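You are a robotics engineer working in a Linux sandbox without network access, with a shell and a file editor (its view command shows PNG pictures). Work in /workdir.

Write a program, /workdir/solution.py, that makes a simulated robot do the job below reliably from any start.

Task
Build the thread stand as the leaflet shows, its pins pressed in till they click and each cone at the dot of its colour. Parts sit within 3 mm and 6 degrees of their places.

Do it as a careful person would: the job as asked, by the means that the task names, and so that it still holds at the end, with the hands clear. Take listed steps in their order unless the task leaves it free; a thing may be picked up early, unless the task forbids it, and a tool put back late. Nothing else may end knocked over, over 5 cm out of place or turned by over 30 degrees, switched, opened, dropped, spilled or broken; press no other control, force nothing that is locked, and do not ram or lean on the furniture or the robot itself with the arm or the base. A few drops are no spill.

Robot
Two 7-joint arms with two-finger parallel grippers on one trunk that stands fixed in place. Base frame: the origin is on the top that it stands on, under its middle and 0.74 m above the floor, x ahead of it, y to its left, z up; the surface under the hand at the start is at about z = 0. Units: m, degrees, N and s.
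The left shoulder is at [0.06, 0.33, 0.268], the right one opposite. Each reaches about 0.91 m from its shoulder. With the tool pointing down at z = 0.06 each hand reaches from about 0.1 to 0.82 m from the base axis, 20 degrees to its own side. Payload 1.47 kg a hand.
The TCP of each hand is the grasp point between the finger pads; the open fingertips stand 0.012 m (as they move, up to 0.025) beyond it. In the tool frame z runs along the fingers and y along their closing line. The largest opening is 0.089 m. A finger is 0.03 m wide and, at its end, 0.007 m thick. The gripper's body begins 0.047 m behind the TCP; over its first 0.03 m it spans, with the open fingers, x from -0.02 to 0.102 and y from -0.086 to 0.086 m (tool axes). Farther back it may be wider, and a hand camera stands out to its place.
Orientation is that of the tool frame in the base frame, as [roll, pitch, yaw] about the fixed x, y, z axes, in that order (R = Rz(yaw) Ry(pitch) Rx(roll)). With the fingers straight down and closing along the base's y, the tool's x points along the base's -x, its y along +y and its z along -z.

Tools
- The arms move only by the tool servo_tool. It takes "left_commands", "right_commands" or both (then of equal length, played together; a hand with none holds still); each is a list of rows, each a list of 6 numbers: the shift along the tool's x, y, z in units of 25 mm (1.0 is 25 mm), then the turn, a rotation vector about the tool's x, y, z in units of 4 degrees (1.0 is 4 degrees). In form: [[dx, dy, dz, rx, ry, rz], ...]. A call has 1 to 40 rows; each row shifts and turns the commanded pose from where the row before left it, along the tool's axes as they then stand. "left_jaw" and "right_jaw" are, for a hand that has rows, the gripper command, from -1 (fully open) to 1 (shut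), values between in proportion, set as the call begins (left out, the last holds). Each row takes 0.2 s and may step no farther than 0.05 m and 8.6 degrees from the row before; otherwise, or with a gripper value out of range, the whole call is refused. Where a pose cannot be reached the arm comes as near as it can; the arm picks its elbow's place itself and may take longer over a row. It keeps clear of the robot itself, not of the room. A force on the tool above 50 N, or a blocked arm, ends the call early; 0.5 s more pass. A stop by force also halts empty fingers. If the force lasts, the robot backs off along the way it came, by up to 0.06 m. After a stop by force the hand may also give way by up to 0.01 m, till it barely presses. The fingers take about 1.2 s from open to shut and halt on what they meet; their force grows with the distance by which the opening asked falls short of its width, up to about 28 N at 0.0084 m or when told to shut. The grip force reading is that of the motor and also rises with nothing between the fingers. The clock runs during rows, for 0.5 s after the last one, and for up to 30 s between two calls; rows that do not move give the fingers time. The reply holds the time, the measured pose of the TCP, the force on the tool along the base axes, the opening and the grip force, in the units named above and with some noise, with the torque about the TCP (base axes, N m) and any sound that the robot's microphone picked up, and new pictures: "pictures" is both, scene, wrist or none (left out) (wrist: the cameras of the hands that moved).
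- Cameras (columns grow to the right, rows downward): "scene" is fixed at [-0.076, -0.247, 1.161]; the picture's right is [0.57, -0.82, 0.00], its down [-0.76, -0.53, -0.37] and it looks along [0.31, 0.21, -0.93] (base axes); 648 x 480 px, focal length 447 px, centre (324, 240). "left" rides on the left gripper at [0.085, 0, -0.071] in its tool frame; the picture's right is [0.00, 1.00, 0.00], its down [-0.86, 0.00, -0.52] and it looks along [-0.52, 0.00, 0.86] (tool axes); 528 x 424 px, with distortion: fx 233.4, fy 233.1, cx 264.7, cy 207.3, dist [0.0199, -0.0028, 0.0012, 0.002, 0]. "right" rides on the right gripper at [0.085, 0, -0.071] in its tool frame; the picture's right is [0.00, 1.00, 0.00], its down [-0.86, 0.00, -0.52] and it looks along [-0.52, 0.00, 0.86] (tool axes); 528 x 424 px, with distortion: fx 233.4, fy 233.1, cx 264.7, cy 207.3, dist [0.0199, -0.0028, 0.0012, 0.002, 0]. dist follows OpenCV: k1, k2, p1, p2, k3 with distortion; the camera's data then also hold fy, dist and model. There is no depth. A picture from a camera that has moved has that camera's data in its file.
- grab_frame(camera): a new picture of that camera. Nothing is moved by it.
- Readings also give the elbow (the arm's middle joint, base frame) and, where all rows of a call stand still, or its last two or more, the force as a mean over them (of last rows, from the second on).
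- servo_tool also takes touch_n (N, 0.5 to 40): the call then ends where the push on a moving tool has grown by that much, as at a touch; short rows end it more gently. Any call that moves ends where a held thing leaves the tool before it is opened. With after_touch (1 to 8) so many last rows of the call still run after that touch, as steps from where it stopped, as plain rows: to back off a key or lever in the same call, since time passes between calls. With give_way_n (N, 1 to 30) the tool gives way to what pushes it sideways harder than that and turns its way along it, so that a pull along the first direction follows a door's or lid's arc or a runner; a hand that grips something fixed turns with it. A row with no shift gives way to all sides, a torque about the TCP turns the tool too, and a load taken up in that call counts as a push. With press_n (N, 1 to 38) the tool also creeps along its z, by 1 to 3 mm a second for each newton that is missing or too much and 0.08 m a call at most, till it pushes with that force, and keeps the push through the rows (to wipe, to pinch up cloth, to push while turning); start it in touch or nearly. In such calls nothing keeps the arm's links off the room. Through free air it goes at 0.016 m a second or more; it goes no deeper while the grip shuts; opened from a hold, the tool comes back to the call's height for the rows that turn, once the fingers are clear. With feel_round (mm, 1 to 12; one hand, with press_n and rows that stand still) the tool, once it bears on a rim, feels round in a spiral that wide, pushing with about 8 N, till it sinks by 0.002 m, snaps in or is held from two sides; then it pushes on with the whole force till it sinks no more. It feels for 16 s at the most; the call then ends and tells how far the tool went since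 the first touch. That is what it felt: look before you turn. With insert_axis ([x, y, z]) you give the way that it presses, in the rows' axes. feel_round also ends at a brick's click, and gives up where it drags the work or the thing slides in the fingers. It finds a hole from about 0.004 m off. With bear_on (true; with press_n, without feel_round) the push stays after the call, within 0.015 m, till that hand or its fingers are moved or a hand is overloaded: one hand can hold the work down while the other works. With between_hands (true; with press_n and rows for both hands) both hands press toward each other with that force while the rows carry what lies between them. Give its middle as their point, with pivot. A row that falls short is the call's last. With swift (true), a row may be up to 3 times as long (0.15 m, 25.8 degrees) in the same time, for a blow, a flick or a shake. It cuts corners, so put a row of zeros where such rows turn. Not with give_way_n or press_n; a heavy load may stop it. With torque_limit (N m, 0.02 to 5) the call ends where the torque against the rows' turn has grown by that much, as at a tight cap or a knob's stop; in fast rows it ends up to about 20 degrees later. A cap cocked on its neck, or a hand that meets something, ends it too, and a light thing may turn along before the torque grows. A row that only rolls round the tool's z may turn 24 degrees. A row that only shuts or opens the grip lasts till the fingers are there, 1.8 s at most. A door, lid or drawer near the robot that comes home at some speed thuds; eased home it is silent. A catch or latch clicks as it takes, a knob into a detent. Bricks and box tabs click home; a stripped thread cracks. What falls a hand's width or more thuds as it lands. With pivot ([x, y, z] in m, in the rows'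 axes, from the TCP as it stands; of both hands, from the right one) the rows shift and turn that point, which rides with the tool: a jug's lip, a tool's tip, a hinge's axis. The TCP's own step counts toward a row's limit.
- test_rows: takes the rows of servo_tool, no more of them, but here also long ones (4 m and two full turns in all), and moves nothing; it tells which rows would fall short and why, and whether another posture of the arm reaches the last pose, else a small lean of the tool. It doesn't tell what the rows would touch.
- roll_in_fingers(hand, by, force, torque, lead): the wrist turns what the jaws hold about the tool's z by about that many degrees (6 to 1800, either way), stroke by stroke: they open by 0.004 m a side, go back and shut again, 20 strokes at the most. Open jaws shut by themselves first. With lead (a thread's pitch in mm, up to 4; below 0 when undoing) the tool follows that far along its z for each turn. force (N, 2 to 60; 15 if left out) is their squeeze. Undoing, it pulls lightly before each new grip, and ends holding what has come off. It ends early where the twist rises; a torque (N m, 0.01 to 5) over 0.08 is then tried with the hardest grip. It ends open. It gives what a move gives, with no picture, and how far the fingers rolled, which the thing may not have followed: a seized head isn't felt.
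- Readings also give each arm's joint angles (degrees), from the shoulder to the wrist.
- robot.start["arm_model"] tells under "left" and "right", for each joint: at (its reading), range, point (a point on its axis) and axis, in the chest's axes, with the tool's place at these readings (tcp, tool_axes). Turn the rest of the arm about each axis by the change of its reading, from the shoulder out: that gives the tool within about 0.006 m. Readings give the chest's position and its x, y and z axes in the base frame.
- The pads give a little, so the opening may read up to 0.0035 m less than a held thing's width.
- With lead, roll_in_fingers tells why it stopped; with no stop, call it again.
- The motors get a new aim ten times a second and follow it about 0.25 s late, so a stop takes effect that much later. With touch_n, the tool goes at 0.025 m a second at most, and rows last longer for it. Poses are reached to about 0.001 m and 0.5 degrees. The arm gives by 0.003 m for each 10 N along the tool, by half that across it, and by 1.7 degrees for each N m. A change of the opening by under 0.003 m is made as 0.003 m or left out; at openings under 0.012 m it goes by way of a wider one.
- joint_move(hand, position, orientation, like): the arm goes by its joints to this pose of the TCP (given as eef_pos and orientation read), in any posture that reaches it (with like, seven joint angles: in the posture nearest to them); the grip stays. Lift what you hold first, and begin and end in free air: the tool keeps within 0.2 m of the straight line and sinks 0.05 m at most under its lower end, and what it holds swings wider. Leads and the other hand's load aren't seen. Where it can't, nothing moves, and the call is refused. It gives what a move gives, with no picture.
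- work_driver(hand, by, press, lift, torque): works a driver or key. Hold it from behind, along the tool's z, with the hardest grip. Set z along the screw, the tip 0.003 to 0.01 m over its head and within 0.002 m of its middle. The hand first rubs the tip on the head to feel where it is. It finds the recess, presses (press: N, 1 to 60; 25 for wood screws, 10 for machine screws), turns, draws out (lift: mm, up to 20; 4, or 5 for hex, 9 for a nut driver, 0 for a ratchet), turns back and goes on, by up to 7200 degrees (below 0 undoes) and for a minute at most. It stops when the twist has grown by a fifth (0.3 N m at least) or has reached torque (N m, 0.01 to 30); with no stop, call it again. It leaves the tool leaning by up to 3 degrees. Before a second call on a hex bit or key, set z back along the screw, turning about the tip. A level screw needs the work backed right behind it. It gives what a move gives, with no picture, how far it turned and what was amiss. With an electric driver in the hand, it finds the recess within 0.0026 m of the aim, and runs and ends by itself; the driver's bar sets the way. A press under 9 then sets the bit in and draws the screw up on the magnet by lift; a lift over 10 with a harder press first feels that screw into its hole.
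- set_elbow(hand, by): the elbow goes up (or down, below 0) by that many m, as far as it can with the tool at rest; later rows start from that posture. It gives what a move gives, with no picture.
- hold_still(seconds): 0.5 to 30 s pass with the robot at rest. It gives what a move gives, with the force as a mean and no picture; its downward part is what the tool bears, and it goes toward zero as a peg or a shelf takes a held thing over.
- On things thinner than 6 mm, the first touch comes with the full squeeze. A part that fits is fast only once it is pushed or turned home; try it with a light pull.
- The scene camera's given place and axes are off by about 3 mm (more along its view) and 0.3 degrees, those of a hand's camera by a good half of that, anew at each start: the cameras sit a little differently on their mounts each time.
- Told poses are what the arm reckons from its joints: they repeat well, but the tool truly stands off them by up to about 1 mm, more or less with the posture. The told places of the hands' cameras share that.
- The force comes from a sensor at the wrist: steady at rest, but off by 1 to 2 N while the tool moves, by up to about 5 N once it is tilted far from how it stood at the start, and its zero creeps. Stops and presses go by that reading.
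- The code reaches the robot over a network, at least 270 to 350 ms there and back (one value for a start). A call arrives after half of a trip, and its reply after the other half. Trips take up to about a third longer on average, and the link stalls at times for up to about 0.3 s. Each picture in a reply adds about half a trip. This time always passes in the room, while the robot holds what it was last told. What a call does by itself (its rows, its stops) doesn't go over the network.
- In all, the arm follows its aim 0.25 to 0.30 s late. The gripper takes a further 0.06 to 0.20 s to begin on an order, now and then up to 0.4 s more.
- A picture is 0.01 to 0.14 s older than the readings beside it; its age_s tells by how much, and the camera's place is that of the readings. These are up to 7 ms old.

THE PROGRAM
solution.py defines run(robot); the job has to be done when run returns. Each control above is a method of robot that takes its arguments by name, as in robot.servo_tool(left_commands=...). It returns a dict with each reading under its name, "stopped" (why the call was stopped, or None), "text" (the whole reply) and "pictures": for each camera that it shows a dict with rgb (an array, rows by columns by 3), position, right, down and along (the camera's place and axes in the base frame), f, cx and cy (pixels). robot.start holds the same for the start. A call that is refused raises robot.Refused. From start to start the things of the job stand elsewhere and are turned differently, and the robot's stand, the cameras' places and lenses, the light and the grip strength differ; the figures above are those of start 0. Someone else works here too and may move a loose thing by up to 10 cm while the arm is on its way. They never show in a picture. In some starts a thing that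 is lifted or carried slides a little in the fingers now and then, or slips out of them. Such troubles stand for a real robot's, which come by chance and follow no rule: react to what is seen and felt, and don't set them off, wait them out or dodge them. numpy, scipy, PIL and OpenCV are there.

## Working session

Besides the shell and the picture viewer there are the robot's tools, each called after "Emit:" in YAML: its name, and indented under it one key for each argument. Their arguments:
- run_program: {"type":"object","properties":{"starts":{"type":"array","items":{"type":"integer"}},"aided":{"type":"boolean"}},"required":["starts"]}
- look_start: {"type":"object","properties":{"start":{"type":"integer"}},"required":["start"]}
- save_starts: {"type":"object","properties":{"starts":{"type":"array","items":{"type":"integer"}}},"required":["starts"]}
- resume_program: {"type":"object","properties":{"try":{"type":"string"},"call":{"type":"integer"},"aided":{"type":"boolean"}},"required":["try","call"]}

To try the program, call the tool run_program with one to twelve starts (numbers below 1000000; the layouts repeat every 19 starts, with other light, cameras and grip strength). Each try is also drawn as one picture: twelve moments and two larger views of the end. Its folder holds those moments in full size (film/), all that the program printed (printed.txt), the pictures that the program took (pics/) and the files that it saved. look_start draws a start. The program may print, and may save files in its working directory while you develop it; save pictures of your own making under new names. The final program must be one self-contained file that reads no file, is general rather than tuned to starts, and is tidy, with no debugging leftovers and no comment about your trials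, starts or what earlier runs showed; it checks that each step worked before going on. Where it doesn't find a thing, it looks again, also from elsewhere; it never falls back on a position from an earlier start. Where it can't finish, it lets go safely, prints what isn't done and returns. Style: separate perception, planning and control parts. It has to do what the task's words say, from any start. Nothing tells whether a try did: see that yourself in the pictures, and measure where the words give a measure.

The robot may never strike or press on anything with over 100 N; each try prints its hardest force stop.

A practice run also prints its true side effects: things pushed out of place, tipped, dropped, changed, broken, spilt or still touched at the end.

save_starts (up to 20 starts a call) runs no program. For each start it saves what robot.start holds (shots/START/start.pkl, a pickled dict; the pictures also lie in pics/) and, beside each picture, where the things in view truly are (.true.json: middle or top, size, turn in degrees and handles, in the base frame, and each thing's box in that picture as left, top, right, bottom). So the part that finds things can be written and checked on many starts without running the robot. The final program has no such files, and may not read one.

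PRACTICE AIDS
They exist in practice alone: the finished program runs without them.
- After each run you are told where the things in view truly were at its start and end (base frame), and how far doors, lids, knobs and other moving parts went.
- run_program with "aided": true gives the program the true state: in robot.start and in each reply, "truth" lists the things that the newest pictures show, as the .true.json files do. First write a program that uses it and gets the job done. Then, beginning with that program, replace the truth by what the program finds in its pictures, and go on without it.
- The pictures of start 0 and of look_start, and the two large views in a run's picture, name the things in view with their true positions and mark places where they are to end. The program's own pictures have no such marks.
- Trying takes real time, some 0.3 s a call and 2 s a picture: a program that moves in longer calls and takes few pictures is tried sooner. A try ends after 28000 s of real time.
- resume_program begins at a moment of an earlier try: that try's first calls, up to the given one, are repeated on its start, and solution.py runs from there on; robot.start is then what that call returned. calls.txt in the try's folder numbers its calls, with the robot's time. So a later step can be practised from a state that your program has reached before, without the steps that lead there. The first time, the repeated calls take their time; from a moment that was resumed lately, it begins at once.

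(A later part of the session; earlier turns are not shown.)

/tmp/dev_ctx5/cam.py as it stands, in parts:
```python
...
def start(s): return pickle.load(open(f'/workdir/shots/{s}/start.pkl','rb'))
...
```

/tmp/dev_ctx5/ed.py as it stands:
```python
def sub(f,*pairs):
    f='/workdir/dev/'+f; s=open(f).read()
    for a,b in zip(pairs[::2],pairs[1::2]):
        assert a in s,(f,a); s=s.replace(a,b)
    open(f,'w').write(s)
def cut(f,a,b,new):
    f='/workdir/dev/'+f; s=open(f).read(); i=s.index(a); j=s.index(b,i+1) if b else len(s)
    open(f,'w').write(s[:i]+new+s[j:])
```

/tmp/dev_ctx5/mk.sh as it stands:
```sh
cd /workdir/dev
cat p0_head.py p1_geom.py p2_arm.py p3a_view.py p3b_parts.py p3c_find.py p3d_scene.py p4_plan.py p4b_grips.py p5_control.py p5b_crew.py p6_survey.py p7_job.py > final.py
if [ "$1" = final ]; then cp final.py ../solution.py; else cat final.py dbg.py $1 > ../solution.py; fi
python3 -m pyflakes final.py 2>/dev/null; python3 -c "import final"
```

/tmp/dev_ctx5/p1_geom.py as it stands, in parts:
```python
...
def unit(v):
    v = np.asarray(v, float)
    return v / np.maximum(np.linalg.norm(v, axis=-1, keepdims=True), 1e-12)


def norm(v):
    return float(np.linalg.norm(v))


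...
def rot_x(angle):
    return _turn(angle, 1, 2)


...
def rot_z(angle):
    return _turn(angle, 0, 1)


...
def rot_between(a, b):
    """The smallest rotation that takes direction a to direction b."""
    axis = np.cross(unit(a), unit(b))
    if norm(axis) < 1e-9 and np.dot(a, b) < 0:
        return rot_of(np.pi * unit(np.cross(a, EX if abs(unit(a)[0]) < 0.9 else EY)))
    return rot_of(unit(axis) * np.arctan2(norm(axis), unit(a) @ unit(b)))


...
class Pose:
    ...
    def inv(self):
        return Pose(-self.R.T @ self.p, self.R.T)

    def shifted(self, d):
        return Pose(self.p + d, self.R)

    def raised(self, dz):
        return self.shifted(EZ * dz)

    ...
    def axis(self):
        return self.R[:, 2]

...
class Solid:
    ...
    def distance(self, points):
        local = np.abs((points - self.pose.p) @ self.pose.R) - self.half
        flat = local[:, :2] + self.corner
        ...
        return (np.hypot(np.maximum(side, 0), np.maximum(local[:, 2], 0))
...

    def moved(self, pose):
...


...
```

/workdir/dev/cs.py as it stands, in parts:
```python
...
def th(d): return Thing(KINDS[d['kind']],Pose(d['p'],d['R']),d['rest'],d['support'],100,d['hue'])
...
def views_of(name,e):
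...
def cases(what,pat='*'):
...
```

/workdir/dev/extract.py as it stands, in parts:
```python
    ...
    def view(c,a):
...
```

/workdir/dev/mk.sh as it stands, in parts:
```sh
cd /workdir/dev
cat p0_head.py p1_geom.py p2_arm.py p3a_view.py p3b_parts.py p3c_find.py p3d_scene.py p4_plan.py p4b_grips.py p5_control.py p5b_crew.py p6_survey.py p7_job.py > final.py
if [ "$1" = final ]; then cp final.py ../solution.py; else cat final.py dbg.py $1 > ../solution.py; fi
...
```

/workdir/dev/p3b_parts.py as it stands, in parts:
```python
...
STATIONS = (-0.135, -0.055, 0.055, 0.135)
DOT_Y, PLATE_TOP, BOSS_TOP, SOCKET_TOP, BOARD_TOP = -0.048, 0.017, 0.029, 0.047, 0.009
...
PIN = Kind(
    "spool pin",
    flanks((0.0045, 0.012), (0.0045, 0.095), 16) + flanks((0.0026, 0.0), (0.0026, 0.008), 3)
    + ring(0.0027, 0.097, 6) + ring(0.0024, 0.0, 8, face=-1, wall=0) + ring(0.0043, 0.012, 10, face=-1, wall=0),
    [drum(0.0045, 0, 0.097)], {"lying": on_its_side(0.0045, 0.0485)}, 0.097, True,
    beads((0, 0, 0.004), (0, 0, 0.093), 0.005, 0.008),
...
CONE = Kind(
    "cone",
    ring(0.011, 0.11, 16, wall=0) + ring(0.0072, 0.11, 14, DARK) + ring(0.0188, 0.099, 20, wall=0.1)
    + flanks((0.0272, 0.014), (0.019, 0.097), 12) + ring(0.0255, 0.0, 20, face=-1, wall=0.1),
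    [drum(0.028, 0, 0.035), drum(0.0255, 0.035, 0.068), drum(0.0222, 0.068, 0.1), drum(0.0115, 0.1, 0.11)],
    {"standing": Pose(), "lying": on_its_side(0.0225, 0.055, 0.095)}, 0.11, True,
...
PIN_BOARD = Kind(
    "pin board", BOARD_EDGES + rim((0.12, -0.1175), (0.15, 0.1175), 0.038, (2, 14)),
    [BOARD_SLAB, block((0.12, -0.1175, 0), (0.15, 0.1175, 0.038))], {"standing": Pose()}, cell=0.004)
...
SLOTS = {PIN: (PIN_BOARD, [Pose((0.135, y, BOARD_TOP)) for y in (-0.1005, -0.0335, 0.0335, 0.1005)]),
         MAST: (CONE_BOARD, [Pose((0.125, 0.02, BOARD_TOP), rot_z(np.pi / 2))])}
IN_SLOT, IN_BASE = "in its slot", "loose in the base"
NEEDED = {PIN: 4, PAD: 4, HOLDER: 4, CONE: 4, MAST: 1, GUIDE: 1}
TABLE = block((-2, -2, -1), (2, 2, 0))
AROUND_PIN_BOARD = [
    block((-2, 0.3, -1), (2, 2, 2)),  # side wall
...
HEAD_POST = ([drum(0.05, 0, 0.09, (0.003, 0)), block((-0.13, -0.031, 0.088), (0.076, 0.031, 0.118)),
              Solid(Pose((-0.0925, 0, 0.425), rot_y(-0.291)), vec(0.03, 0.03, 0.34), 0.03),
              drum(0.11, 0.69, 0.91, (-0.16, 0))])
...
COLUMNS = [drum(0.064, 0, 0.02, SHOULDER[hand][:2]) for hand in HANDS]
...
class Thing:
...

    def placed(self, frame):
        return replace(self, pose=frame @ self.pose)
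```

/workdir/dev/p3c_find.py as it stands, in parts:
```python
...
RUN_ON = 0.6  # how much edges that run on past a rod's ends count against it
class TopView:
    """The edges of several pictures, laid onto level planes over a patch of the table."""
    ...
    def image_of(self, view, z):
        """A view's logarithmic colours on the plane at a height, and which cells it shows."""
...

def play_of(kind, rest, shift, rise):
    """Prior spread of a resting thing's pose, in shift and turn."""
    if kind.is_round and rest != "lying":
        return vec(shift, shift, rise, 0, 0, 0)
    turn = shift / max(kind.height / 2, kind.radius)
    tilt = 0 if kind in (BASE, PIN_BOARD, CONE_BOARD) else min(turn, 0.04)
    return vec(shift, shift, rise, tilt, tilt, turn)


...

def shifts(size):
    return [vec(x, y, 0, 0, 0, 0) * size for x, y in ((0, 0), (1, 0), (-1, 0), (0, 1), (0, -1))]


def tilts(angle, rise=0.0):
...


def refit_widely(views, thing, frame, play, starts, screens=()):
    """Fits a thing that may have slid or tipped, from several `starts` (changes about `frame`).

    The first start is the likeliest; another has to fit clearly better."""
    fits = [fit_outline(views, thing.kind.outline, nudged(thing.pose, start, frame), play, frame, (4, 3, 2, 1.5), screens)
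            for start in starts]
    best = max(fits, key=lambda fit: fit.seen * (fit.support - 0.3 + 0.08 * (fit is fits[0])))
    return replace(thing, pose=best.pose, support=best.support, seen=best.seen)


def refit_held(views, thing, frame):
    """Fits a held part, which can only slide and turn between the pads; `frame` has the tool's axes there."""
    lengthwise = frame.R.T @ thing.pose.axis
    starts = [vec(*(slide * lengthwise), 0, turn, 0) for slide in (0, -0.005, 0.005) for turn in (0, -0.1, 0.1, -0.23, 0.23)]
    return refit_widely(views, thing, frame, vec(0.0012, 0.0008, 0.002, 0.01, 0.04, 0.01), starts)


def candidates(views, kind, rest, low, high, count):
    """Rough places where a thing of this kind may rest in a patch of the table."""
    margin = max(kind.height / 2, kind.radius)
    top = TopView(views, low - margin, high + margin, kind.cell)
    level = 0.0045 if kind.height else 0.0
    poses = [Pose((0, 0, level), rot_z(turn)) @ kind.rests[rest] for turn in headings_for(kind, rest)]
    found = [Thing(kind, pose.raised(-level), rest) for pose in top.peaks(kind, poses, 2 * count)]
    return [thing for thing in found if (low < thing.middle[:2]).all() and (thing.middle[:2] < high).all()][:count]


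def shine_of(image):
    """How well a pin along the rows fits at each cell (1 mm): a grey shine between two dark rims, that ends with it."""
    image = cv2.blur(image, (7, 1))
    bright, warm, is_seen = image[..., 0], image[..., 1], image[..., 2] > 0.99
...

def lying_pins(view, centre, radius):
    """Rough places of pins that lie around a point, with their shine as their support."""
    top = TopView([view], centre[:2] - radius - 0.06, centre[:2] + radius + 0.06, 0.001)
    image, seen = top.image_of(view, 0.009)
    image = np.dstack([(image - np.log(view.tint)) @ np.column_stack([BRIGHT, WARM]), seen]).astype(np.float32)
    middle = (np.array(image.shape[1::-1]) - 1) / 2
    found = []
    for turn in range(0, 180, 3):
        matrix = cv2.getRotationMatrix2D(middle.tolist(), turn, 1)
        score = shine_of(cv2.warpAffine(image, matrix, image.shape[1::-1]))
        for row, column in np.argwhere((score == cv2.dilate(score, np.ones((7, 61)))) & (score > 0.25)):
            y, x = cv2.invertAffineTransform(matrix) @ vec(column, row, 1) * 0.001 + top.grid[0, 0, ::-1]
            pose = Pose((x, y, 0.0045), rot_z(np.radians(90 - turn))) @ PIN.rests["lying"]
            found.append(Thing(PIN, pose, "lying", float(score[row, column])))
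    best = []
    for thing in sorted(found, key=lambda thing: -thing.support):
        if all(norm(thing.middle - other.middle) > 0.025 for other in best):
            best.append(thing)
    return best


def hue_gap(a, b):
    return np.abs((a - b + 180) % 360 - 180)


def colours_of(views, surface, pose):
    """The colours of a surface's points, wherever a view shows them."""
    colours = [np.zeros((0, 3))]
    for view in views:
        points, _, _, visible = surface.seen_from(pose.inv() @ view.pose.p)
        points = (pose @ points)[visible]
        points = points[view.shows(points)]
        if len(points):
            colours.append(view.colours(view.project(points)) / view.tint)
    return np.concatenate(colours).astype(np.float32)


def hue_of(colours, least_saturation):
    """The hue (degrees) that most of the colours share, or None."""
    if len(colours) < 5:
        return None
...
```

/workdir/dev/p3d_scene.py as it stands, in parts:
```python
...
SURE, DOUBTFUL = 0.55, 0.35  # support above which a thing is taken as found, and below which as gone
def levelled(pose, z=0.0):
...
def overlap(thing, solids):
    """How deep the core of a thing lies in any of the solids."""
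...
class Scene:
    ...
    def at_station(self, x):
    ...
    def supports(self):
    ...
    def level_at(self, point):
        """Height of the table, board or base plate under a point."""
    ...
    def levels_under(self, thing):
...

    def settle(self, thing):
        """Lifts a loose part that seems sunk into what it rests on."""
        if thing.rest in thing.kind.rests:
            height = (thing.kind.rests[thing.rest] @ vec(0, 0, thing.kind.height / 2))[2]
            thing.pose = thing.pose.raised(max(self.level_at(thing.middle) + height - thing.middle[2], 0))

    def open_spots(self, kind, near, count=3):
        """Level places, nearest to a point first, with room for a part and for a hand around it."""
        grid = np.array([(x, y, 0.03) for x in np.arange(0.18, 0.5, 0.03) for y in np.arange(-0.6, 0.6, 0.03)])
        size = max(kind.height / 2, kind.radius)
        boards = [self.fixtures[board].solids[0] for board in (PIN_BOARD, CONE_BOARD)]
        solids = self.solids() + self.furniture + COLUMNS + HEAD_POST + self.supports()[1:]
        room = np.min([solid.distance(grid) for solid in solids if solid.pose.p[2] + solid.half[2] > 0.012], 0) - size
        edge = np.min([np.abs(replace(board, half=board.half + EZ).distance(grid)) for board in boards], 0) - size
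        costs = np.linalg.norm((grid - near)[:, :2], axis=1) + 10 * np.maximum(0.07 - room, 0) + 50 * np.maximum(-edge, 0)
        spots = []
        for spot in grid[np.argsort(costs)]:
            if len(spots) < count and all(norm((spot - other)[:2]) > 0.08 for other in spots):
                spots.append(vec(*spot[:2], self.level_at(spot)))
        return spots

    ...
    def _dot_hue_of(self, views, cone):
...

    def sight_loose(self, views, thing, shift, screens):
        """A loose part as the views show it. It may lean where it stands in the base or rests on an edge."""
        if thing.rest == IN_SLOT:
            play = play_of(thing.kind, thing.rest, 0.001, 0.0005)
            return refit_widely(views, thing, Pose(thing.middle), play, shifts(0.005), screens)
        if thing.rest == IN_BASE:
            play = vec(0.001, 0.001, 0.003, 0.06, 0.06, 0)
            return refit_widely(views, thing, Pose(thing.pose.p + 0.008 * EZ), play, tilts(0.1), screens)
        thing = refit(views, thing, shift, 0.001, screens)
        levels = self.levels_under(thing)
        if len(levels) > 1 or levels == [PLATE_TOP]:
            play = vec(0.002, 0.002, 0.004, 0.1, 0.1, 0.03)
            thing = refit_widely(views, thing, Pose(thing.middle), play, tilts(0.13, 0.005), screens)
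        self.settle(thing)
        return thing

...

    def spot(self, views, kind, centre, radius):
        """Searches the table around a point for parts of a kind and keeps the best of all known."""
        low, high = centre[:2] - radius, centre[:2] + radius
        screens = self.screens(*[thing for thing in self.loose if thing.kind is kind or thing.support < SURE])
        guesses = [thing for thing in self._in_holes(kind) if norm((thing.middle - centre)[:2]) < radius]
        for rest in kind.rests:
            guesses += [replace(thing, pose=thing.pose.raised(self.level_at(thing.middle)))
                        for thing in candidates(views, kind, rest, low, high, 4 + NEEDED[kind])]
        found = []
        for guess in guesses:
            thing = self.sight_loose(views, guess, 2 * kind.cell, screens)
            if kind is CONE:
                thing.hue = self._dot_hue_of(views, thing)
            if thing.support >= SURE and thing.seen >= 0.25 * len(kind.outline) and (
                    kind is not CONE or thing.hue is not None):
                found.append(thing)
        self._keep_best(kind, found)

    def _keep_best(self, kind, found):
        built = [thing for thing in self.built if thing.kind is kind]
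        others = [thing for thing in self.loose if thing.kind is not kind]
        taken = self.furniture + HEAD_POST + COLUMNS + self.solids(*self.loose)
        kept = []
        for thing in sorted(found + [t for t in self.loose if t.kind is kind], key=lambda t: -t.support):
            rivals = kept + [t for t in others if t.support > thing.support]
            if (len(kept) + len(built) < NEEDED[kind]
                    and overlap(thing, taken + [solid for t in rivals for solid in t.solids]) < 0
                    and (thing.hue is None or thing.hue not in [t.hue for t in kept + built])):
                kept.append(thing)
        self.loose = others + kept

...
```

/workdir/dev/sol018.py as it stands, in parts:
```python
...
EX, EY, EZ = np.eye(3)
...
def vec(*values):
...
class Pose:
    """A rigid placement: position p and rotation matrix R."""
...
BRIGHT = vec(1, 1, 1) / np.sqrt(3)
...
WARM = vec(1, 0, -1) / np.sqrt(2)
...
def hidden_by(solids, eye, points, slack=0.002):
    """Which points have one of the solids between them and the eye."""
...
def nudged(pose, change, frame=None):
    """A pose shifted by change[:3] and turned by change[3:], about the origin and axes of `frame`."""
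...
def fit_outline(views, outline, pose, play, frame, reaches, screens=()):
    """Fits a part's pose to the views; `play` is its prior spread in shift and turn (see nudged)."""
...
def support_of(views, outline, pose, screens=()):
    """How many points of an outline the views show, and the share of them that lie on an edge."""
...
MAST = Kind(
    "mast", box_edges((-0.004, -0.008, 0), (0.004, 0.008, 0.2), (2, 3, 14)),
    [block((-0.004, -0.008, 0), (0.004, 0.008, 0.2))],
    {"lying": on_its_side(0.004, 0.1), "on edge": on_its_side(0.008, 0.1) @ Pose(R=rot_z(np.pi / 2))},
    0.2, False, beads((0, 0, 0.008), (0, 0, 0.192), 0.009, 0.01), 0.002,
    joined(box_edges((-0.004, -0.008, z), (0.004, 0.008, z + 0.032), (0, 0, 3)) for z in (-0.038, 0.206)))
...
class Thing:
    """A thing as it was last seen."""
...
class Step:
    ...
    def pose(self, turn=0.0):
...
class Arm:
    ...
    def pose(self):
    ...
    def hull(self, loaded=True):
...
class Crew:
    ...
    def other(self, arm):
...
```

```bash
cd /workdir/dev; cat >> cs.py <<'E'
def hover_views(name,e):
    V=views_of(name,e)
    for v,(p,R) in zip(V,e['cams']): v.pose=Pose(p,R)
    return V
E
./py <<'E'
from cs import *
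C=[c for c in cases('hover','018_*') if c[1]['hover']==.04 and c[1]['load']['kind'] in ('spool pin','mast')]
print(len(C))
for n,e in C:
    V=hover_views(n,e); t=th(e['load']); fr=Pose(*e['frame']); L=fr.R.T@t.pose.axis
    t0=time.process_time(); out=[]
    for slide in np.arange(0.008,-0.062,-0.008):
        f=fit_outline(V,t.kind.outline,nudged(t.pose,vec(*(slide*L),0,0,0),fr),vec(0.0012,0.0008,0.003,0.01,0.04,0.01),fr,(4,3,2,1.5))
        b=support_of(V,t.kind.beyond,f.pose)
        out.append((f.seen*(f.support-.3),(f.pose.p-t.pose.p)[2]*1e3,f.support,b.seen*b.support))
    out=np.array(out); k=out[:,0].argmax(); far=np.abs(out[:,1]-out[k,1])>7
    print(n[4:],e['i'],t.kind.name[-4:],len(V),'best %.1f slide %.1f s%.2f b%.1f'%tuple(out[k]),'| rival %.1f %.1f s%.2f b%.1f'%tuple(out[far][out[far,0].argmax()]),'%.1fs'%(time.process_time()-t0))
E
```

```text
70
start76 72  pin 2 best 10.8 slide -0.7 s0.62 b2.9 | rival 9.7 -55.4 s0.43 b4.4 0.1s
start76 95  pin 2 best 17.9 slide 1.1 s0.75 b4.1 | rival 12.1 -47.1 s0.46 b8.0 0.1s
start76 124  pin 2 best 16.8 slide 1.7 s0.73 b1.2 | rival 8.3 -49.7 s0.41 b4.1 0.1s
start76 147  pin 2 best 21.0 slide 0.9 s0.81 b1.1 | rival 11.6 -13.3 s0.53 b3.4 0.1s
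start76 461 mast 1 best 17.2 slide 0.4 s0.94 b5.3 | rival 16.6 -56.1 s0.87 b3.0 0.1s
start77 48  pin 2 best 18.2 slide 0.4 s0.79 b3.6 | rival 11.4 -54.5 s0.44 b3.4 0.1s
start77 72  pin 2 best 19.9 slide -0.2 s0.84 b2.2 | rival 11.0 -54.6 s0.44 b8.3 0.1s
start77 96  pin 2 best 18.4 slide 1.3 s0.81 b3.7 | rival 13.4 -54.0 s0.47 b4.1 0.1s
start77 122  pin 2 best 15.9 slide 0.8 s0.81 b2.5 | rival 11.4 -46.5 s0.46 b3.0 0.1s
start77 420 mast 1 best 16.6 slide -56.6 s0.84 b3.5 | rival 16.5 -46.7 s0.82 b3.0 0.1s
start78 53  pin 2 best 20.6 slide 0.7 s0.86 b2.6 | rival 8.7 -53.5 s0.41 b2.7 0.1s
start78 78  pin 2 best 17.8 slide 0.5 s0.77 b1.3 | rival 12.2 -54.0 s0.46 b3.9 0.1s
start78 102  pin 2 best 13.6 slide 0.7 s0.72 b2.4 | rival 11.3 -46.9 s0.46 b5.2 0.1s
start78 126  pin 2 best 18.1 slide -1.2 s0.82 b2.9 | rival 9.8 -53.6 s0.43 b3.1 0.1s
start78 432 mast 2 best 26.0 slide -43.9 s0.73 b6.6 | rival 23.8 0.5 s0.83 b7.7 0.1s
start79 49  pin 2 best 18.2 slide 0.8 s0.78 b3.1 | rival 13.3 -54.0 s0.46 b3.6 0.1s
start79 73  pin 2 best 16.6 slide 0.5 s0.72 b3.9 | rival 16.4 -53.0 s0.51 b5.2 0.1s
start79 98  pin 2 best 17.2 slide 1.0 s0.81 b1.9 | rival 16.4 -53.9 s0.51 b2.8 0.1s
start79 132  pin 2 best 24.9 slide -22.7 s0.74 b8.7 | rival 23.0 -54.3 s0.59 b4.3 0.1s
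start79 143  pin 2 best 31.5 slide -22.9 s0.84 b6.2 | rival 25.0 -49.5 s0.63 b3.0 0.1s
start79 177  pin 2 best 17.6 slide 8.5 s0.75 b3.0 | rival 12.4 -52.6 s0.44 b2.8 0.1s
start79 500 mast 1 best 16.2 slide -0.5 s0.92 b1.3 | rival 15.8 -7.9 s0.91 b1.7 0.1s
start80 54  pin 2 best 15.6 slide -0.3 s0.75 b0.2 | rival 6.3 -49.1 s0.38 b4.6 0.1s
start80 83  pin 2 best 16.9 slide 0.5 s0.81 b2.4 | rival 8.2 -51.4 s0.41 b4.1 0.1s
start80 108  pin 2 best 14.1 slide 0.3 s0.69 b2.8 | rival 10.3 -47.4 s0.44 b6.6 0.1s
start80 134  pin 2 best 15.2 slide -48.8 s0.51 b6.2 | rival 12.6 -1.3 s0.64 b3.3 0.1s
start80 459 mast 2 best 24.6 slide 0.4 s0.83 b5.6 | rival 24.4 -46.2 s0.71 b4.9 0.1s
start81 49  pin 2 best 18.7 slide -0.3 s0.79 b2.0 | rival 9.6 -48.8 s0.43 b4.5 0.1s
start81 73  pin 2 best 21.0 slide -0.2 s0.85 b1.8 | rival 10.3 -51.8 s0.43 b4.4 0.1s
start81 97  pin 2 best 17.9 slide 0.1 s0.79 b1.6 | rival 9.2 -47.6 s0.42 b4.7 0.1s
start81 121  pin 2 best 17.4 slide 0.1 s0.83 b1.1 | rival 9.2 -48.1 s0.43 b4.3 0.1s
start81 406 mast 2 best 23.0 slide 0.5 s0.86 b3.2 | rival 18.0 -45.0 s0.64 b4.2 0.1s
start82 48  pin 2 best 17.7 slide -0.2 s0.74 b0.7 | rival 9.5 -51.9 s0.42 b3.9 0.1s
start82 71  pin 2 best 16.7 slide -0.2 s0.79 b1.2 | rival 7.5 -48.6 s0.40 b4.7 0.1s
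start82 101  pin 2 best 15.8 slide -0.3 s0.73 b2.7 | rival 11.3 -51.8 s0.45 b3.0 0.1s
start82 125  pin 2 best 12.5 slide -0.3 s0.68 b1.5 | rival 10.7 -52.3 s0.45 b3.2 0.1s
start82 412 mast 1 best 16.0 slide -47.7 s0.82 b2.5 | rival 15.9 -57.2 s0.80 b1.4 0.1s
start83 49  pin 2 best 20.4 slide 0.6 s0.81 b2.4 | rival 10.2 -52.1 s0.43 b4.1 0.1s
start83 83  pin 2 best 19.4 slide 0.5 s0.81 b1.2 | rival 10.9 -53.4 s0.44 b5.7 0.1s
start83 107  pin 2 best 18.2 slide 0.5 s0.78 b0.7 | rival 8.4 -8.6 s0.49 b3.0 0.1s
start83 130  pin 2 best 17.2 slide -0.1 s0.78 b1.4 | rival 10.4 -52.5 s0.43 b6.1 0.1s
start83 416 mast 1 best 13.3 slide -0.6 s0.78 b4.8 | rival 13.1 -54.9 s0.74 b1.1 0.1s
start84 48  pin 2 best 18.0 slide 1.6 s0.77 b0.9 | rival 10.3 -53.6 s0.43 b4.5 0.1s
start84 71  pin 2 best 23.8 slide 1.2 s0.89 b0.4 | rival 8.8 -39.6 s0.43 b4.6 0.1s
start84 95  pin 2 best 19.7 slide 1.3 s0.79 b1.6 | rival 13.3 -50.0 s0.47 b6.2 0.1s
start84 120  pin 2 best 17.5 slide 1.0 s0.79 b0.9 | rival 11.5 -53.9 s0.45 b3.0 0.1s
start84 402 mast 1 best 15.3 slide 0.5 s0.91 b1.1 | rival 15.0 -55.5 s0.77 b1.7 0.1s
start85 49  pin 2 best 15.6 slide 0.9 s0.68 b1.4 | rival 8.7 -50.4 s0.41 b2.1 0.1s
start85 72  pin 2 best 20.2 slide 1.4 s0.82 b0.9 | rival 8.7 -49.3 s0.42 b4.1 0.1s
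start85 96  pin 2 best 12.7 slide 0.9 s0.64 b0.2 | rival 8.3 -53.5 s0.41 b4.7 0.1s
start85 125  pin 2 best 17.8 slide 1.8 s0.78 b0.7 | rival 7.6 -53.3 s0.40 b1.8 0.1s
start85 143  pin 2 best 18.8 slide -0.4 s0.74 b2.4 | rival 14.7 -46.7 s0.49 b4.2 0.1s
start85 466 mast 1 best 15.7 slide 0.2 s0.93 b1.9 | rival 15.3 -16.3 s0.81 b1.7 0.1s
start86 52  pin 2 best 15.6 slide -0.6 s0.76 b1.8 | rival 13.3 -54.3 s0.47 b3.3 0.1s
start86 83  pin 2 best 17.8 slide -0.8 s0.74 b1.0 | rival 8.7 -51.1 s0.42 b4.2 0.1s
start86 108  pin 2 best 18.3 slide -0.2 s0.84 b1.9 | rival 6.5 -48.8 s0.39 b4.3 0.1s
start86 137  pin 2 best 25.9 slide -57.6 s0.62 b3.9 | rival 16.6 -41.4 s0.54 b4.9 0.1s
start86 149  pin 2 best 16.3 slide -48.9 s0.52 b4.9 | rival 12.4 -31.7 s0.50 b10.8 0.1s
start86 161  pin 2 best 19.9 slide -33.1 s0.61 b6.9 | rival 19.4 -49.3 s0.56 b6.4 0.1s
start86 171  pin 2 best 27.7 slide -53.1 s0.65 b2.7 | rival 23.6 -33.8 s0.66 b6.0 0.1s
start86 183  pin 2 best 31.9 slide -41.2 s0.79 b7.0 | rival 29.8 -57.5 s0.68 b7.3 0.1s
start86 192  pin 2 best 33.1 slide -40.2 s0.78 b4.1 | rival 28.5 -53.9 s0.66 b2.5 0.1s
start86 203  pin 2 best 37.7 slide -39.8 s0.87 b6.0 | rival 29.6 -48.2 s0.71 b4.9 0.1s
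start86 228  pin 2 best 26.3 slide -41.3 s0.69 b7.3 | rival 25.6 -54.2 s0.62 b5.1 0.1s
start86 237  pin 2 best 30.6 slide -41.0 s0.76 b7.6 | rival 29.8 -48.7 s0.70 b4.2 0.1s
start87 59  pin 2 best 18.6 slide -0.5 s0.82 b1.0 | rival 13.4 -54.3 s0.48 b3.9 0.1s
start87 83  pin 2 best 17.2 slide -0.1 s0.81 b1.6 | rival 13.8 -54.5 s0.48 b3.7 0.1s
start87 107  pin 2 best 18.3 slide 0.2 s0.81 b2.1 | rival 11.9 -51.9 s0.45 b3.4 0.1s
start87 131  pin 2 best 18.2 slide 0.5 s0.84 b1.3 | rival 9.0 7.7 s0.62 b1.7 0.1s
start87 447 mast 2 best 25.6 slide 0.9 s0.87 b5.2 | rival 22.8 -43.0 s0.69 b7.8 0.1s
```

```bash
cd /workdir/dev; cat evr.py evp.py; sed -n 1,200p p1_geom.py | grep -n "def \|class " | tr '\n' ' '; grep -n "def \|^[A-Z_]* =" p2_arm.py | cut -c1-110
```

```text
from cs import *
import sys
C=[(n,e) for n,e in cases('spot') if e['kind'] in ('spool pin','mast')]
def label(n,e):
    """true rod of this episode: next cheat before the next close_on"""
    ends=[int(x) for x in re.findall(r'#(\d+) (?:close_on|feel_to)',run_of(n).text)]; end=min([x for x in ends if x>e['i']]+[10**6])
    for m,f in C:
        if m==n and f['kind']==e['kind'] and e['i']<=f['i']<end and cheat_of(f): return cheat_of(f)
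def strip(v,t,L=.085,W=.02,cell=.0007):
    ax=t.pose.axis; side=unit(np.cross(EZ,ax)); a=np.arange(-L,L,cell); w=np.arange(-W,W,cell)
    P=t.middle+w[:,None,None]*side+a[None,:,None]*ax; uv=v.project(P).astype(np.float32)
    im=cv2.remap(v.rgb,uv[...,0],uv[...,1],cv2.INTER_CUBIC)[...,::-1]
    return np.ascontiguousarray((255*(np.clip(im,0,255)/255)**.8).astype(np.uint8))
from evr import *
P=[(n,e,label(n,e)) for n,e in C if e['kind']=='spool pin']; part=int(sys.argv[1]); res=[]
for j,(n,e,T) in enumerate(P):
    if j%2!=part or not (T and norm((T.middle-e['c'])[:2])<.2 or j%5==0): continue
    s=scene_of(e['before']); scr=s.screens(*[t for t in s.loose if t.support<SURE])+s.furniture[2:]
    for v in views_of(n,e):
        t0=time.process_time(); F=lying_pins(v,e['c'],.2); dt=time.process_time()-t0
        F=[t for t in F if abs((t.middle-e['c'])[:2]).max()<.21 and hidden_by(scr,v.pose.p,t.pose@PIN.hull[:,:3]).mean()<.6 and overlap(t,s.furniture+HEAD_POST+COLUMNS)<0]
        vis=0
        if T:
            H=T.pose@PIN.hull[:,:3]; vis=(v.shows(H)&~hidden_by(scr,v.pose.p,H)).mean()*(unit(v.pose.p-T.middle)[2]>.5)*(norm((T.middle-e['c'])[:2])<.2)
        ok=lambda t: T and norm(v.project(t.middle)-v.project(T.middle))<16 and abs(t.pose.axis@T.pose.axis)>.95
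        res.append((n[-2:],e['i'],vis,max([t.support for t in F if ok(t)],default=0),max([(t.support,tuple(t.middle[:2].round(2))) for t in F if not ok(t)],default=(0,0)),dt))
pickle.dump(res,open(f'/tmp/evp{part}.pkl','wb'))
20:def vec(*values): 24:def unit(v): 29:def norm(v): 33:def _turn(angle, i, j): 42:def rot_x(angle): 46:def rot_y(angle): 50:def rot_z(angle): 54:def rot_of(rotvec): 58:def rotvec_of(matrix): 62:def rot_between(a, b): 70:def angle_between(a, b): 74:class Pose: 77:    def __init__(self, p=(0, 0, 0), R=None): 81:    def __matmul__(self, other): 86:    def inv(self): 89:    def shifted(self, d): 92:    def raised(self, dz): 95:    def toward(self, other, t): 99:    def turn_to(self, other): 103:    def axis(self): 107:    def yaw(self): 111:def tool_down(heading, lean=0.0): 119:class Solid: 125:    def distance(self, points): 132:    def moved(self, pose): 136:def block(low, high): 141:def drum(radius, bottom, top, at=(0, 0)): 5:SHOULDER = {"left": vec(0.06, 0.33, 0.268), "right": vec(0.06, -0.33, 0.268)}
6:JOINT_SIGN = {"left": vec(-1, 1, -1, -1, -1, 1, -1), "right": vec(1, 1, 1, -1, 1, 1, 1)}
7:JOINT_ZERO = vec(0, 0, 0, 180, 0, 0, 0)
8:JOINT_LOW = np.radians([-175, -116, -175, -1, -175, -95, -175])
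9:JOINT_HIGH = np.radians([175, 118, 175, 183, 175, 178, 175])
10:JOINT_COST = vec(1.0, 1.5, 1.0, 1.0, 0.6, 0.6, 0.35)
12:FULL_OPENING = 0.0889
13:CAMERA_AT = vec(0.085, 0, -0.071)
14:CAMERA_LOOKS = vec(-0.5187, 0, 0.855)
17:LINK_CAPSULES = (
36:LINK_PAIRS = {(0, 3): 0.014, (0, 4): 0.014, (0, 5): 0.02, (0, 6): 0.022, (1, 4): 0.014, (1, 5): 0.014,
40:def beads(a, b, radius, gap=None):
47:def link_spheres(hand):
53:LINK_SPHERES = {hand: link_spheres(hand) for hand in HANDS}
56:def fingertip(opening):
62:def hand_spheres(opening):
86:def joints_from(hand, reading):
90:def joints_as_read(hand, q):
94:def link_frames(hand, q):
110:def tool_pose(hand, q):
114:def postures_alike(hand, a, b):
121:def jacobian(hand, q):
132:def limit_margin(q):
136:def postures_for(hand, pose, step=6.0):
172:def follow(hand, q, pose, rounds=4):
185:def placed_spheres(hand, q, tool):
191:def arm_spheres(hand, q, tool):
195:def moved_spheres(pose, spheres):
```

```bash
cd /workdir/dev; rm -rf /tmp/dev_ctx6; cp -r /workdir/dev /tmp/dev_ctx6; sed -n 56,84p p2_arm.py; sed -n 111,117p p1_geom.py; python3 - <<'E'
from ed import *
cut('p3c_find.py','def play_of(','def shifts(','''def frame_of(thing):
    """A level frame in a resting thing's middle, with x along a lying one."""
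    x, y, _ = thing.pose.R @ thing.kind.rests.get(thing.rest, Pose()).R[0]
    return Pose(thing.middle, rot_z(np.arctan2(y, x)))


def laid_flat(thing, level):
    """The thing as it rests if nothing but one level bears it."""
    pose = Pose(R=frame_of(thing).R) @ thing.kind.rests[thing.rest]
    shift = thing.middle - pose @ vec(0, 0, thing.kind.height / 2)
    return replace(thing, pose=pose.shifted(vec(*shift[:2], level)))


def play_of(thing, shift, rise, tilt):
    """Prior spread of a resting thing's pose in its frame; a round one does not turn about its axis."""
    play = vec(shift, shift, rise, tilt, tilt, shift / max(thing.kind.height / 2, thing.kind.radius))
    if thing.kind.is_round:
        play[3 if thing.rest == "lying" else 5] = 0
    return play


def refit(views, thing, shift, rise=0.0005, screens=(), outline=None, tilt=0.0):
    """The thing, fitted to the views from where it is thought to be."""
    depth = min(norm(view.pose.p - thing.middle) for view in views)
    reaches = np.geomspace(np.clip(1.5 * shift * views[0].focal[0] / depth, 2, 10), 1.5, 3)
    fit = fit_outline(views, outline or thing.kind.outline, thing.pose, play_of(thing, shift, rise, tilt),
                      frame_of(thing), reaches, screens)
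    return replace(thing, pose=fit.pose, support=fit.support, seen=fit.seen)


''')
cut('p3c_find.py','def refit_widely(','def candidates(','''def refit_widely(views, thing, frame, play, starts, screens=()):
    """Fits a thing that may have slid or tipped, from several `starts` (changes about `frame`).

    The first start is the likeliest; another has to fit clearly better."""
    fits = [fit_outline(views, thing.kind.outline, nudged(thing.pose, start, frame), play, frame, (4, 3, 2, 1.5),
                        screens) for start in starts if not start[play == 0].any()]
    best = max(fits, key=lambda fit: fit.seen * (fit.support - 0.3 + 0.08 * (fit is fits[0])))
    return replace(thing, pose=best.pose, support=best.support, seen=best.seen)


def refit_held(views, thing, frame):
    """Fits a held part, which can only slide and turn between the pads; `frame` has the tool's axes there.

    A rod may have slid a long way, and a pin that was found lying may be the other way round."""
    lengthwise, play = frame.R.T @ thing.pose.axis, vec(0.0012, 0.0008, 0.002, 0.01, 0.04, 0.01)
    starts = [vec(*(slide * lengthwise), 0, turn, 0)
              for slide in (0, -0.005, 0.005) for turn in (0, -0.1, 0.1, -0.23, 0.23)]
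    best, others = refit_widely(views, thing, frame, play, starts), []
    if thing.kind in SLOTS:
        held_at = (thing.pose.inv() @ frame.p)[2]
        others += [replace(thing, pose=thing.pose.shifted((held_at - z) * thing.pose.axis))
                   for z in thing.kind.height + np.arange(-0.05, 0.015, 0.007) if abs(held_at - z) > 0.008]
    if thing.kind is PIN and thing.rest == "lying":
        others.append(best.end_for_end())
    rival = max((refit_widely(views, other, frame, play, starts[:1]) for other in others),
                key=lambda other: other.support, default=best)
    return rival if rival.support > best.support + 0.08 else best


''')
sub('p3b_parts.py','''    def placed(self, frame):
        return replace(self, pose=frame @ self.pose)
''','''    def placed(self, frame):
        return replace(self, pose=frame @ self.pose)

    def end_for_end(self):
        return replace(self, pose=self.pose @ Pose((0, 0, self.kind.height), rot_x(np.pi)))
''')
E
grep -n "FLIP =" *.py | head -2; sh mk.sh trace.py; ./py <<'E'
from cs import *
C=[c for c in cases('hover','018_*') if c[1]['load']['kind'] in ('spool pin','mast')]
G=[]
for n,e in C:
    if e['hover']==.04: G.append([])
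    G[-1].append((n,e))
for g in G:
    n,e=g[-1]; t=th(e['load']); fr=Pose(*e['frame']); V=[]
    for _,f in g: V+=[v.moved(t.pose@th(f['load']).pose.inv()) for v in hover_views(n,f)]
    t.rest='lying'; t0=time.process_time(); r=refit_held(V,t,fr); dt=time.process_time()-t0
    f=refit_widely(V,r.end_for_end(),fr,vec(0.0012, 0.0008, 0.002, 0.01, 0.04, 0.01),[np.zeros(6)])
    d=(r.middle-t.middle)[2]*1e3
    if abs(d)>3 or n[-2:]=='86' or r.support-f.support<.14 and t.kind is PIN: print(n[-2:],e['i'],t.kind.name[-4:],len(V),'slide %.1f s%.2f up %.1f flipped %.2f  %.1fs'%(d,r.support,r.pose.axis[2],f.support,dt))
print(len(G))
E
```

```text
def fingertip(opening):
    """How far the fingertips stand beyond the TCP at an opening."""
    return 0.055 * np.cos(np.arcsin((opening / 2 - 0.009) / 0.055)) - 0.0299


@functools.lru_cache(maxsize=None)
def hand_spheres(opening):
    """The gripper and its camera as spheres in the tool frame."""
    tip, half = fingertip(opening), opening / 2
    parts = [beads((0, 0, -0.15), (0, 0, -0.115), 0.039),
             beads((0, -0.022, -0.1), (0, 0.022, -0.1), 0.033),
             beads((0, -0.03, -0.073), (0, 0.03, -0.073), 0.027),
             beads((0.022, -0.04, -0.0555), (0.022, 0.04, -0.0555), 0.0095, 0.01),
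             beads((-0.04, 0, -0.11), (-0.04, 0, -0.095), 0.024),
             beads((0.04, 0, -0.115), (0.075, 0, -0.092), 0.011),
             beads((0.092, 0, -0.082), (0.092, 0, -0.082), 0.023)]
    for s in (-1, 1):
        for x in (-0.0115, 0, 0.0115):
            y = s * (half + 0.0035)
            parts.append(beads((x, y, tip - 0.0035), (x, y, tip - 0.009), 0.0036, 0.006))
        for x in (-0.009, 0.009):
            y = s * (half + 0.007)
            parts.append(beads((x, y, tip - 0.017), (x, y, tip - 0.036), 0.007, 0.01))
            parts.append(beads((1.6 * x, s * 0.041, -0.059), (1.6 * x, s * 0.041, -0.059), 0.012))
        knuckle = (0, s * (half + 0.034), tip - 0.076)
        parts.append(beads((0, s * (half + 0.013), tip - 0.048), knuckle, 0.013, 0.012))
        parts.append(beads(knuckle, (0, s * 0.045, -0.087), 0.011, 0.014)[1:])
    return np.vstack(parts)

def tool_down(heading, lean=0.0):
    """Tool orientation with the camera on the side `heading` (degrees about z).

    A positive lean tips the hand away from that side, which lifts the camera."""
    return rot_z(np.radians(heading)) @ FLIP @ rot_y(np.radians(lean))


final.py:21:FLIP = np.diag([1.0, -1.0, -1.0])
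final015.py:19:FLIP = np.diag([1.0, -1.0, -1.0])
76 76  pin 6 slide 0.3 s0.64 up 1.0 flipped 0.61  0.8s
76 99  pin 6 slide 0.9 s0.63 up 1.0 flipped 0.59  0.8s
78 106  pin 6 slide 0.7 s0.79 up 1.0 flipped 0.66  0.7s
79 102  pin 6 slide 0.6 s0.74 up 1.0 flipped 0.63  0.7s
79 134  pin 4 slide -22.6 s0.72 up 1.0 flipped 0.60  0.5s
79 145  pin 4 slide -22.8 s0.82 up 1.0 flipped 0.71  0.5s
79 181  pin 6 slide 8.4 s0.73 up 1.0 flipped 0.49  0.7s
82 416 mast 3 slide -3.4 s0.87 up 1.0 flipped 0.87  0.3s
83 87  pin 6 slide 0.5 s0.74 up 1.0 flipped 0.61  0.7s
83 111  pin 6 slide 0.6 s0.76 up 1.0 flipped 0.63  0.7s
84 124  pin 6 slide 1.2 s0.66 up 1.0 flipped 0.54  0.7s
85 53  pin 6 slide 0.9 s0.66 up 1.0 flipped 0.62  0.7s
85 100  pin 6 slide 1.2 s0.65 up 1.0 flipped 0.53  0.7s
85 147  pin 6 slide -0.6 s0.62 up 1.0 flipped 0.60  0.7s
86 56  pin 6 slide -0.5 s0.76 up 1.0 flipped 0.63  0.7s
86 87  pin 6 slide -0.1 s0.74 up 1.0 flipped 0.60  0.7s
86 112  pin 6 slide -0.3 s0.79 up 1.0 flipped 0.68  0.7s
86 137  pin 2 slide 1.8 s0.56 up 1.0 flipped 0.59  0.3s
86 149  pin 2 slide 0.4 s0.51 up 1.0 flipped 0.49  0.3s
86 161  pin 2 slide -5.1 s0.59 up 1.0 flipped 0.50  0.3s
86 171  pin 2 slide -52.9 s0.66 up 1.0 flipped 0.74  0.3s
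86 183  pin 2 slide -40.5 s0.86 up 1.0 flipped 0.76  0.3s
86 192  pin 2 slide -38.4 s0.73 up 1.0 flipped 0.71  0.3s
86 203  pin 2 slide -39.7 s0.86 up 1.0 flipped 0.81  0.3s
86 228  pin 2 slide -39.7 s0.79 up 1.0 flipped 0.76  0.3s
86 237  pin 2 slide -38.5 s0.77 up 1.0 flipped 0.72  0.3s
87 135  pin 6 slide 0.4 s0.70 up 1.0 flipped 0.58  0.7s
70
```

```bash
cd /workdir/dev; python3 - <<'E'
from ed import *
cut('p3c_find.py','''    best, others = refit_widely(views, thing, frame, play, starts), []''','def candidates(','''    best = refit_widely(views, thing, frame, play, starts)
    if thing.kind in SLOTS:
        held_at = (thing.pose.inv() @ frame.p)[2]
        slides = [held_at - z for z in thing.kind.height + np.arange(-0.05, 0.015, 0.007) if abs(held_at - z) > 0.008]
        slid = [replace(thing, pose=thing.pose.shifted(slide * thing.pose.axis)) for slide in slides]
        best = likeliest(best, [refit_widely(views, other, frame, play, starts[:1]) for other in slid], 0.08)
    if thing.kind is PIN and thing.rest == "lying":
        best = likeliest(best, [refit_widely(views, best.end_for_end(), frame, play, starts[:1])], 0.04)
    return best


''')
sub('p3c_find.py','''def refit_widely(''','''def likeliest(favourite, rivals, margin):
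    """The favourite among some fits, unless a rival has that much more support."""
    return max([favourite, *rivals], key=lambda thing: thing.support + margin * (thing is favourite))


def refit_widely(''')
cut('p3c_find.py','def lying_pins(','def hue_gap(','''def lying_pins(view, centre, radius):
    """Rough places of pins that lie around a point, with their shine as their support."""
    top = TopView([view], centre[:2] - radius - 0.06, centre[:2] + radius + 0.06, 0.001)
    image, seen = top.image_of(view, 0.009)
    image = np.dstack([(image - np.log(view.tint)) @ np.column_stack([BRIGHT, WARM]), seen]).astype(np.float32)
    middle = (np.array(image.shape[1::-1]) - 1) / 2
    for turn in range(0, 180, 3):
        matrix = cv2.getRotationMatrix2D(middle.tolist(), turn, 1)
        score = shine_of(cv2.warpAffine(image, matrix, image.shape[1::-1]))
        for row, column in np.argwhere((score == cv2.dilate(score, np.ones((7, 61)))) & (score > 0.25)):
            y, x = cv2.invertAffineTransform(matrix) @ vec(column, row, 1) * 0.001 + top.grid[0, 0, ::-1]
            pose = Pose((x, y, 0.0045), rot_z(np.radians(90 - turn))) @ PIN.rests["lying"]
            yield Thing(PIN, pose, "lying", float(score[row, column]))


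def lying_masts(view, centre, radius):
    """Rough places of a mast that lies around a point."""
    for rest in MAST.rests:
        for guess in candidates([view], MAST, rest, centre[:2] - radius, centre[:2] + radius, 5):
            yield less_run_on([view], refit([view], replace(guess, pose=guess.pose.raised(0.0045)), 0.004))


def less_run_on(views, rod, screens=()):
    """The rod, with less support as far as its edges run on past either end."""
    beyond = rod.kind.beyond
    ends = [support_of(views, beyond[side * beyond.point[:, 2] > 0], rod.pose, screens) for side in (-1, 1)]
    return replace(rod, support=rod.support - RUN_ON * max(max(end.support - 0.2, 0) for end in ends))


def crossed(sightings):
    """The rod that two (view, rod) sightings show, of which each tells the line of sight but not the distance.

    None if they are too much alike."""
    eyes, rods = [view.pose.p for view, _ in sightings], [rod for _, rod in sightings]
    sights = [unit(rod.middle - eye) for eye, rod in zip(eyes, rods)]
    normals = [unit(np.cross(rod.pose.axis, sight)) for sight, rod in zip(sights, rods)]
    axis = np.cross(*normals)
    if norm(axis) < 0.3:
        return None
    axis = unit(axis * (axis @ rods[0].pose.axis))
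    lengthwise = np.mean([unit(np.cross(sight, normal)) * np.sign(np.cross(sight, normal) @ axis)
                          for sight, normal in zip(sights, normals)], 0)
    middle = np.linalg.solve([*normals, lengthwise], [normals[0] @ eyes[0], normals[1] @ eyes[1],
                                                      lengthwise @ (rods[0].middle + rods[1].middle) / 2])
    turn = rot_between(rods[0].pose.axis, axis) @ rods[0].pose.R
    return replace(rods[0], pose=Pose(middle - axis * rods[0].kind.height / 2, turn))


''')
E
sed -n 62,69p p1_geom.py
```

```text
def rot_between(a, b):
    """The smallest rotation that takes direction a to direction b."""
    axis = np.cross(unit(a), unit(b))
    if norm(axis) < 1e-9 and np.dot(a, b) < 0:
        return rot_of(np.pi * unit(np.cross(a, EX if abs(unit(a)[0]) < 0.9 else EY)))
    return rot_of(unit(axis) * np.arctan2(norm(axis), unit(a) @ unit(b)))
```

```bash
cd /workdir/dev; python3 - <<'E'
from ed import *
cut('p3c_find.py','def crossed(','def hue_gap(','''def crossed(sightings):
    """The rod behind two (view, rod) sightings, each of which is right but for its distance; None if there is none."""
    eyes, rods = [view.pose.p for view, _ in sightings], [rod for _, rod in sightings]
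    sights = [rod.middle - eye for eye, rod in zip(eyes, rods)]
    normals = [unit(np.cross(rod.pose.axis, sight)) for sight, rod in zip(sights, rods)]
    axis = np.cross(*normals)
    if norm(axis) < 0.3:
        return None
    middles = [eyes[i] + sights[i] * (normals[k] @ (eyes[k] - eyes[i])) / (normals[k] @ sights[i])
               for i, k in ((0, 1), (1, 0))]
    axis = unit(axis * (axis @ rods[0].pose.axis))
    if norm(middles[0] - middles[1]) > 0.025 or abs(axis[2]) > 0.6:
        return None
    turn = rot_between(rods[0].pose.axis, axis) @ rods[0].pose.R
    return replace(rods[0], pose=Pose(np.mean(middles, 0) - axis * rods[0].kind.height / 2, turn))


''')
sub('p3b_parts.py','IN_SLOT, IN_BASE = "in its slot", "loose in the base"','IN_SLOT, IN_BASE, DROPPED = "in its slot", "loose in the base", "as it was dropped"')
cut('p3d_scene.py','    def settle(','    def open_spots(','''    def is_on_table(self, points, border=0.0):
        """Which points lie over the table, that far inside its near and right edges."""
        right = self.fixtures[PIN_BOARD].pose.p[1] - TABLE_WIDTH_FROM_PIN_BOARD
        return (points[..., 0] > 0.02 + border) & (points[..., 1] > right + border)

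''')
sub('p3b_parts.py','AROUND_PIN_BOARD = [','TABLE_WIDTH_FROM_PIN_BOARD = 0.975\nAROUND_PIN_BOARD = [')
sub('p3d_scene.py','''        size = max(kind.height / 2, kind.radius)
        boards''','''        grid, size = grid[self.is_on_table(grid, 0.14)], max(kind.height / 2, kind.radius)
        boards''','def open_spots(self, kind, near, count=3):','def open_spots(self, kind, near, count=6):')
cut('p3d_scene.py','    def sight_loose(','    def _keep_best(','''    def note_dropped(self, thing):
        """A part that has left a hand may stand right below, until it has been seen somewhere."""
        lowest = (thing.pose @ np.outer([0, thing.kind.height], EZ))[:, 2].min()
        self.loose.append(Thing(thing.kind, thing.pose.raised(self.level_at(thing.middle) - lowest), DROPPED))

    def sight_loose(self, views, thing, shift, screens):
        """A loose part as the views show it near its known place."""
        if thing.rest in thing.kind.rests:
            return refit(views, thing, shift, 0.001, screens, tilt=0.02)
        if thing.rest == IN_BASE:
            play = vec(0.001, 0.001, 0.003, 0.06, 0.06, 0)
            return refit_widely(views, thing, Pose(thing.pose.p + 0.008 * EZ), play, tilts(0.1), screens)
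        return refit_widely(views, thing, frame_of(thing), play_of(thing, 0.001, 0.0005, 0.005), shifts(0.005), screens)

    def _settled(self, views, thing, screens):
        """A resting part lies flat, unless it clearly leans on an edge or on another part."""
        levels = self.levels_under(thing)
        if len(levels) > 1 or levels == [PLATE_TOP]:
            play = play_of(thing, 0.002, 0.004, 0.1)
            thing = refit_widely(views, thing, frame_of(thing), play, tilts(0.13, 0.005), screens)
        flat = laid_flat(thing, self.level_at(thing.middle))
        thing.pose = thing.pose.raised(max(flat.middle[2] - thing.middle[2], 0))
        return likeliest(refit(views, flat, 0.001, screens=screens), [thing], 0.08)

    def _upright_rods(self, kind):
        """A pin or mast in each place where one may stand: in a hole, or about where it was dropped."""
        board, slots = SLOTS[kind]
        dropped = [levelled(thing.pose, thing.pose.p[2]) for thing in self.loose
                   if thing.kind is kind and thing.rest == DROPPED and thing.pose.axis[2] > 0.9]
        return ([Thing(kind, self.fixtures[board].pose @ slot, IN_SLOT) for slot in slots]
                + [Thing(kind, self.base @ Pose((x, 0, 0.021)), IN_BASE)
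                   for x in STATIONS if kind is PIN and not self.at_station(x)]
                + [Thing(kind, pose.shifted(start[:3]), DROPPED) for pose in dropped for start in shifts(0.012)])

    def screens_for(self, kind):
        """What may hide a part of a kind that is being looked for."""
        return self.screens(*[thing for thing in self.loose if thing.support < SURE
                              or thing.kind is kind and thing.rest in kind.rests])

    def spot(self, views, kind, centre, radius):
        """Searches the table around a point for parts of a kind, but for lying rods, and keeps the best of all known."""
        if kind in SLOTS:
            guesses = [thing for thing in self._upright_rods(kind) if norm((thing.middle - centre)[:2]) < radius]
        else:
            guesses = [replace(thing, pose=thing.pose.raised(self.level_at(thing.middle))) for rest in kind.rests
                       for thing in candidates(views, kind, rest, centre[:2] - radius, centre[:2] + radius, 8)]
        screens = self.screens(*[thing for thing in self.loose if thing.kind is kind or thing.support < SURE])
        found = []
        for guess in guesses:
            thing = self.sight_loose(views, guess, 2 * kind.cell, screens)
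            if thing.rest in kind.rests:
                thing = self._settled(views, thing, screens)
            if kind is CONE:
                thing.hue = self._dot_hue_of(views, thing)
            if thing.support >= SURE and thing.seen >= 0.25 * len(kind.outline) and (
                    kind is not CONE or thing.hue is not None):
                found.append(thing)
        self._keep_best(kind, found)

    def hints(self, view, kind, centre, radius):
        """What one view shows around a point that may be a lying rod of a kind, the likeliest first."""
        screens = self.screens(*[thing for thing in self.loose if thing.support < SURE]) + self.furniture
        walls = self.furniture + HEAD_POST + COLUMNS
        hints = []
        for rod in sorted((lying_pins if kind is PIN else lying_masts)(view, centre, radius), key=lambda t: -t.support):
            core = rod.pose @ kind.hull[:, :3]
            if (rod.support >= DOUBTFUL and np.abs(rod.middle - centre)[:2].max() < radius
                    and self.is_on_table(rod.middle) and not any(rod.is_like(hint) for hint in hints)
                    and np.median(np.min([wall.distance(core) for wall in walls], 0)) > 0.002
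                    and hidden_by(screens, view.pose.p, core).mean() < 0.6):
                hints.append(rod)
        return hints

    def confirm(self, views, hint):
        """Notes a lying rod if close views from several sides agree on one about a hint; tells whether they do."""
        kind, screens = hint.kind, self.screens(*[thing for thing in self.loose if thing.support < SURE])
        sightings = [(view, rod) for view in views for rod in self.hints(view, kind, hint.middle, 0.04)[:2]]
        rods = [rod for rod in map(crossed, itertools.combinations(sightings, 2)) if rod]
        fits = [refit(views, way, 0.003, 0.003, screens, tilt=0.05) for rod in rods for way in ways_to_lie(rod)]
        if not fits:
            return False
        best = self._settled(views, max(fits, key=lambda fit: fit.support), screens)
        if less_run_on(views, best, screens).support < 0.45 or overlap(best, self.supports()) > 0:
            return False
        self._keep_best(kind, [best])
        return best in self.loose

''')
cut('p3d_scene.py','    def screens_for(','    def spot(','')
sub('p3c_find.py','def hue_gap(','''def ways_to_lie(rod):
    """A lying rod in each of the ways that look alike from afar."""
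    if rod.kind is PIN:
        return [rod, replace(rod, pose=rod.end_for_end().pose @ Pose(R=rot_z(np.pi)))]
    other, = (rest for rest in rod.kind.rests if rest != rod.rest)
    turn = rod.kind.rests[rod.rest].R.T @ rod.kind.rests[other].R
    return [rod, replace(rod, pose=rod.pose @ Pose(R=turn), rest=other)]


def hue_gap(''')
sub('p3b_parts.py','''    def end_for_end(self):
''','''    def is_like(self, other):
        """Whether two rods lie in about the same place."""
        return norm((self.middle - other.middle)[:2]) < 0.025 and abs(self.pose.axis @ other.pose.axis) > 0.9

    def end_for_end(self):
''')
E
./py <<'E'
import importlib
E
sh mk.sh trace.py; ./py <<'E'
r=Thing(PIN,PIN.rests['lying'],'lying')
for w in ways_to_lie(r): print(w.pose.R,w.middle,frame_of(w).yaw)
f=r.end_for_end(); print(f.pose.R)
E
```

```text
[[ 0.  0. -1.]
 [ 0.  1.  0.]
 [ 1.  0.  0.]] [0. 0. 0.] 0.0
[[-0.  0.  1.]
 [-0.  1. -0.]
 [-1. -0. -0.]] [ 0. -0.  0.] 3.141592653589793
[[ 0. -0.  1.]
 [ 0. -1. -0.]
 [ 1.  0. -0.]]
```

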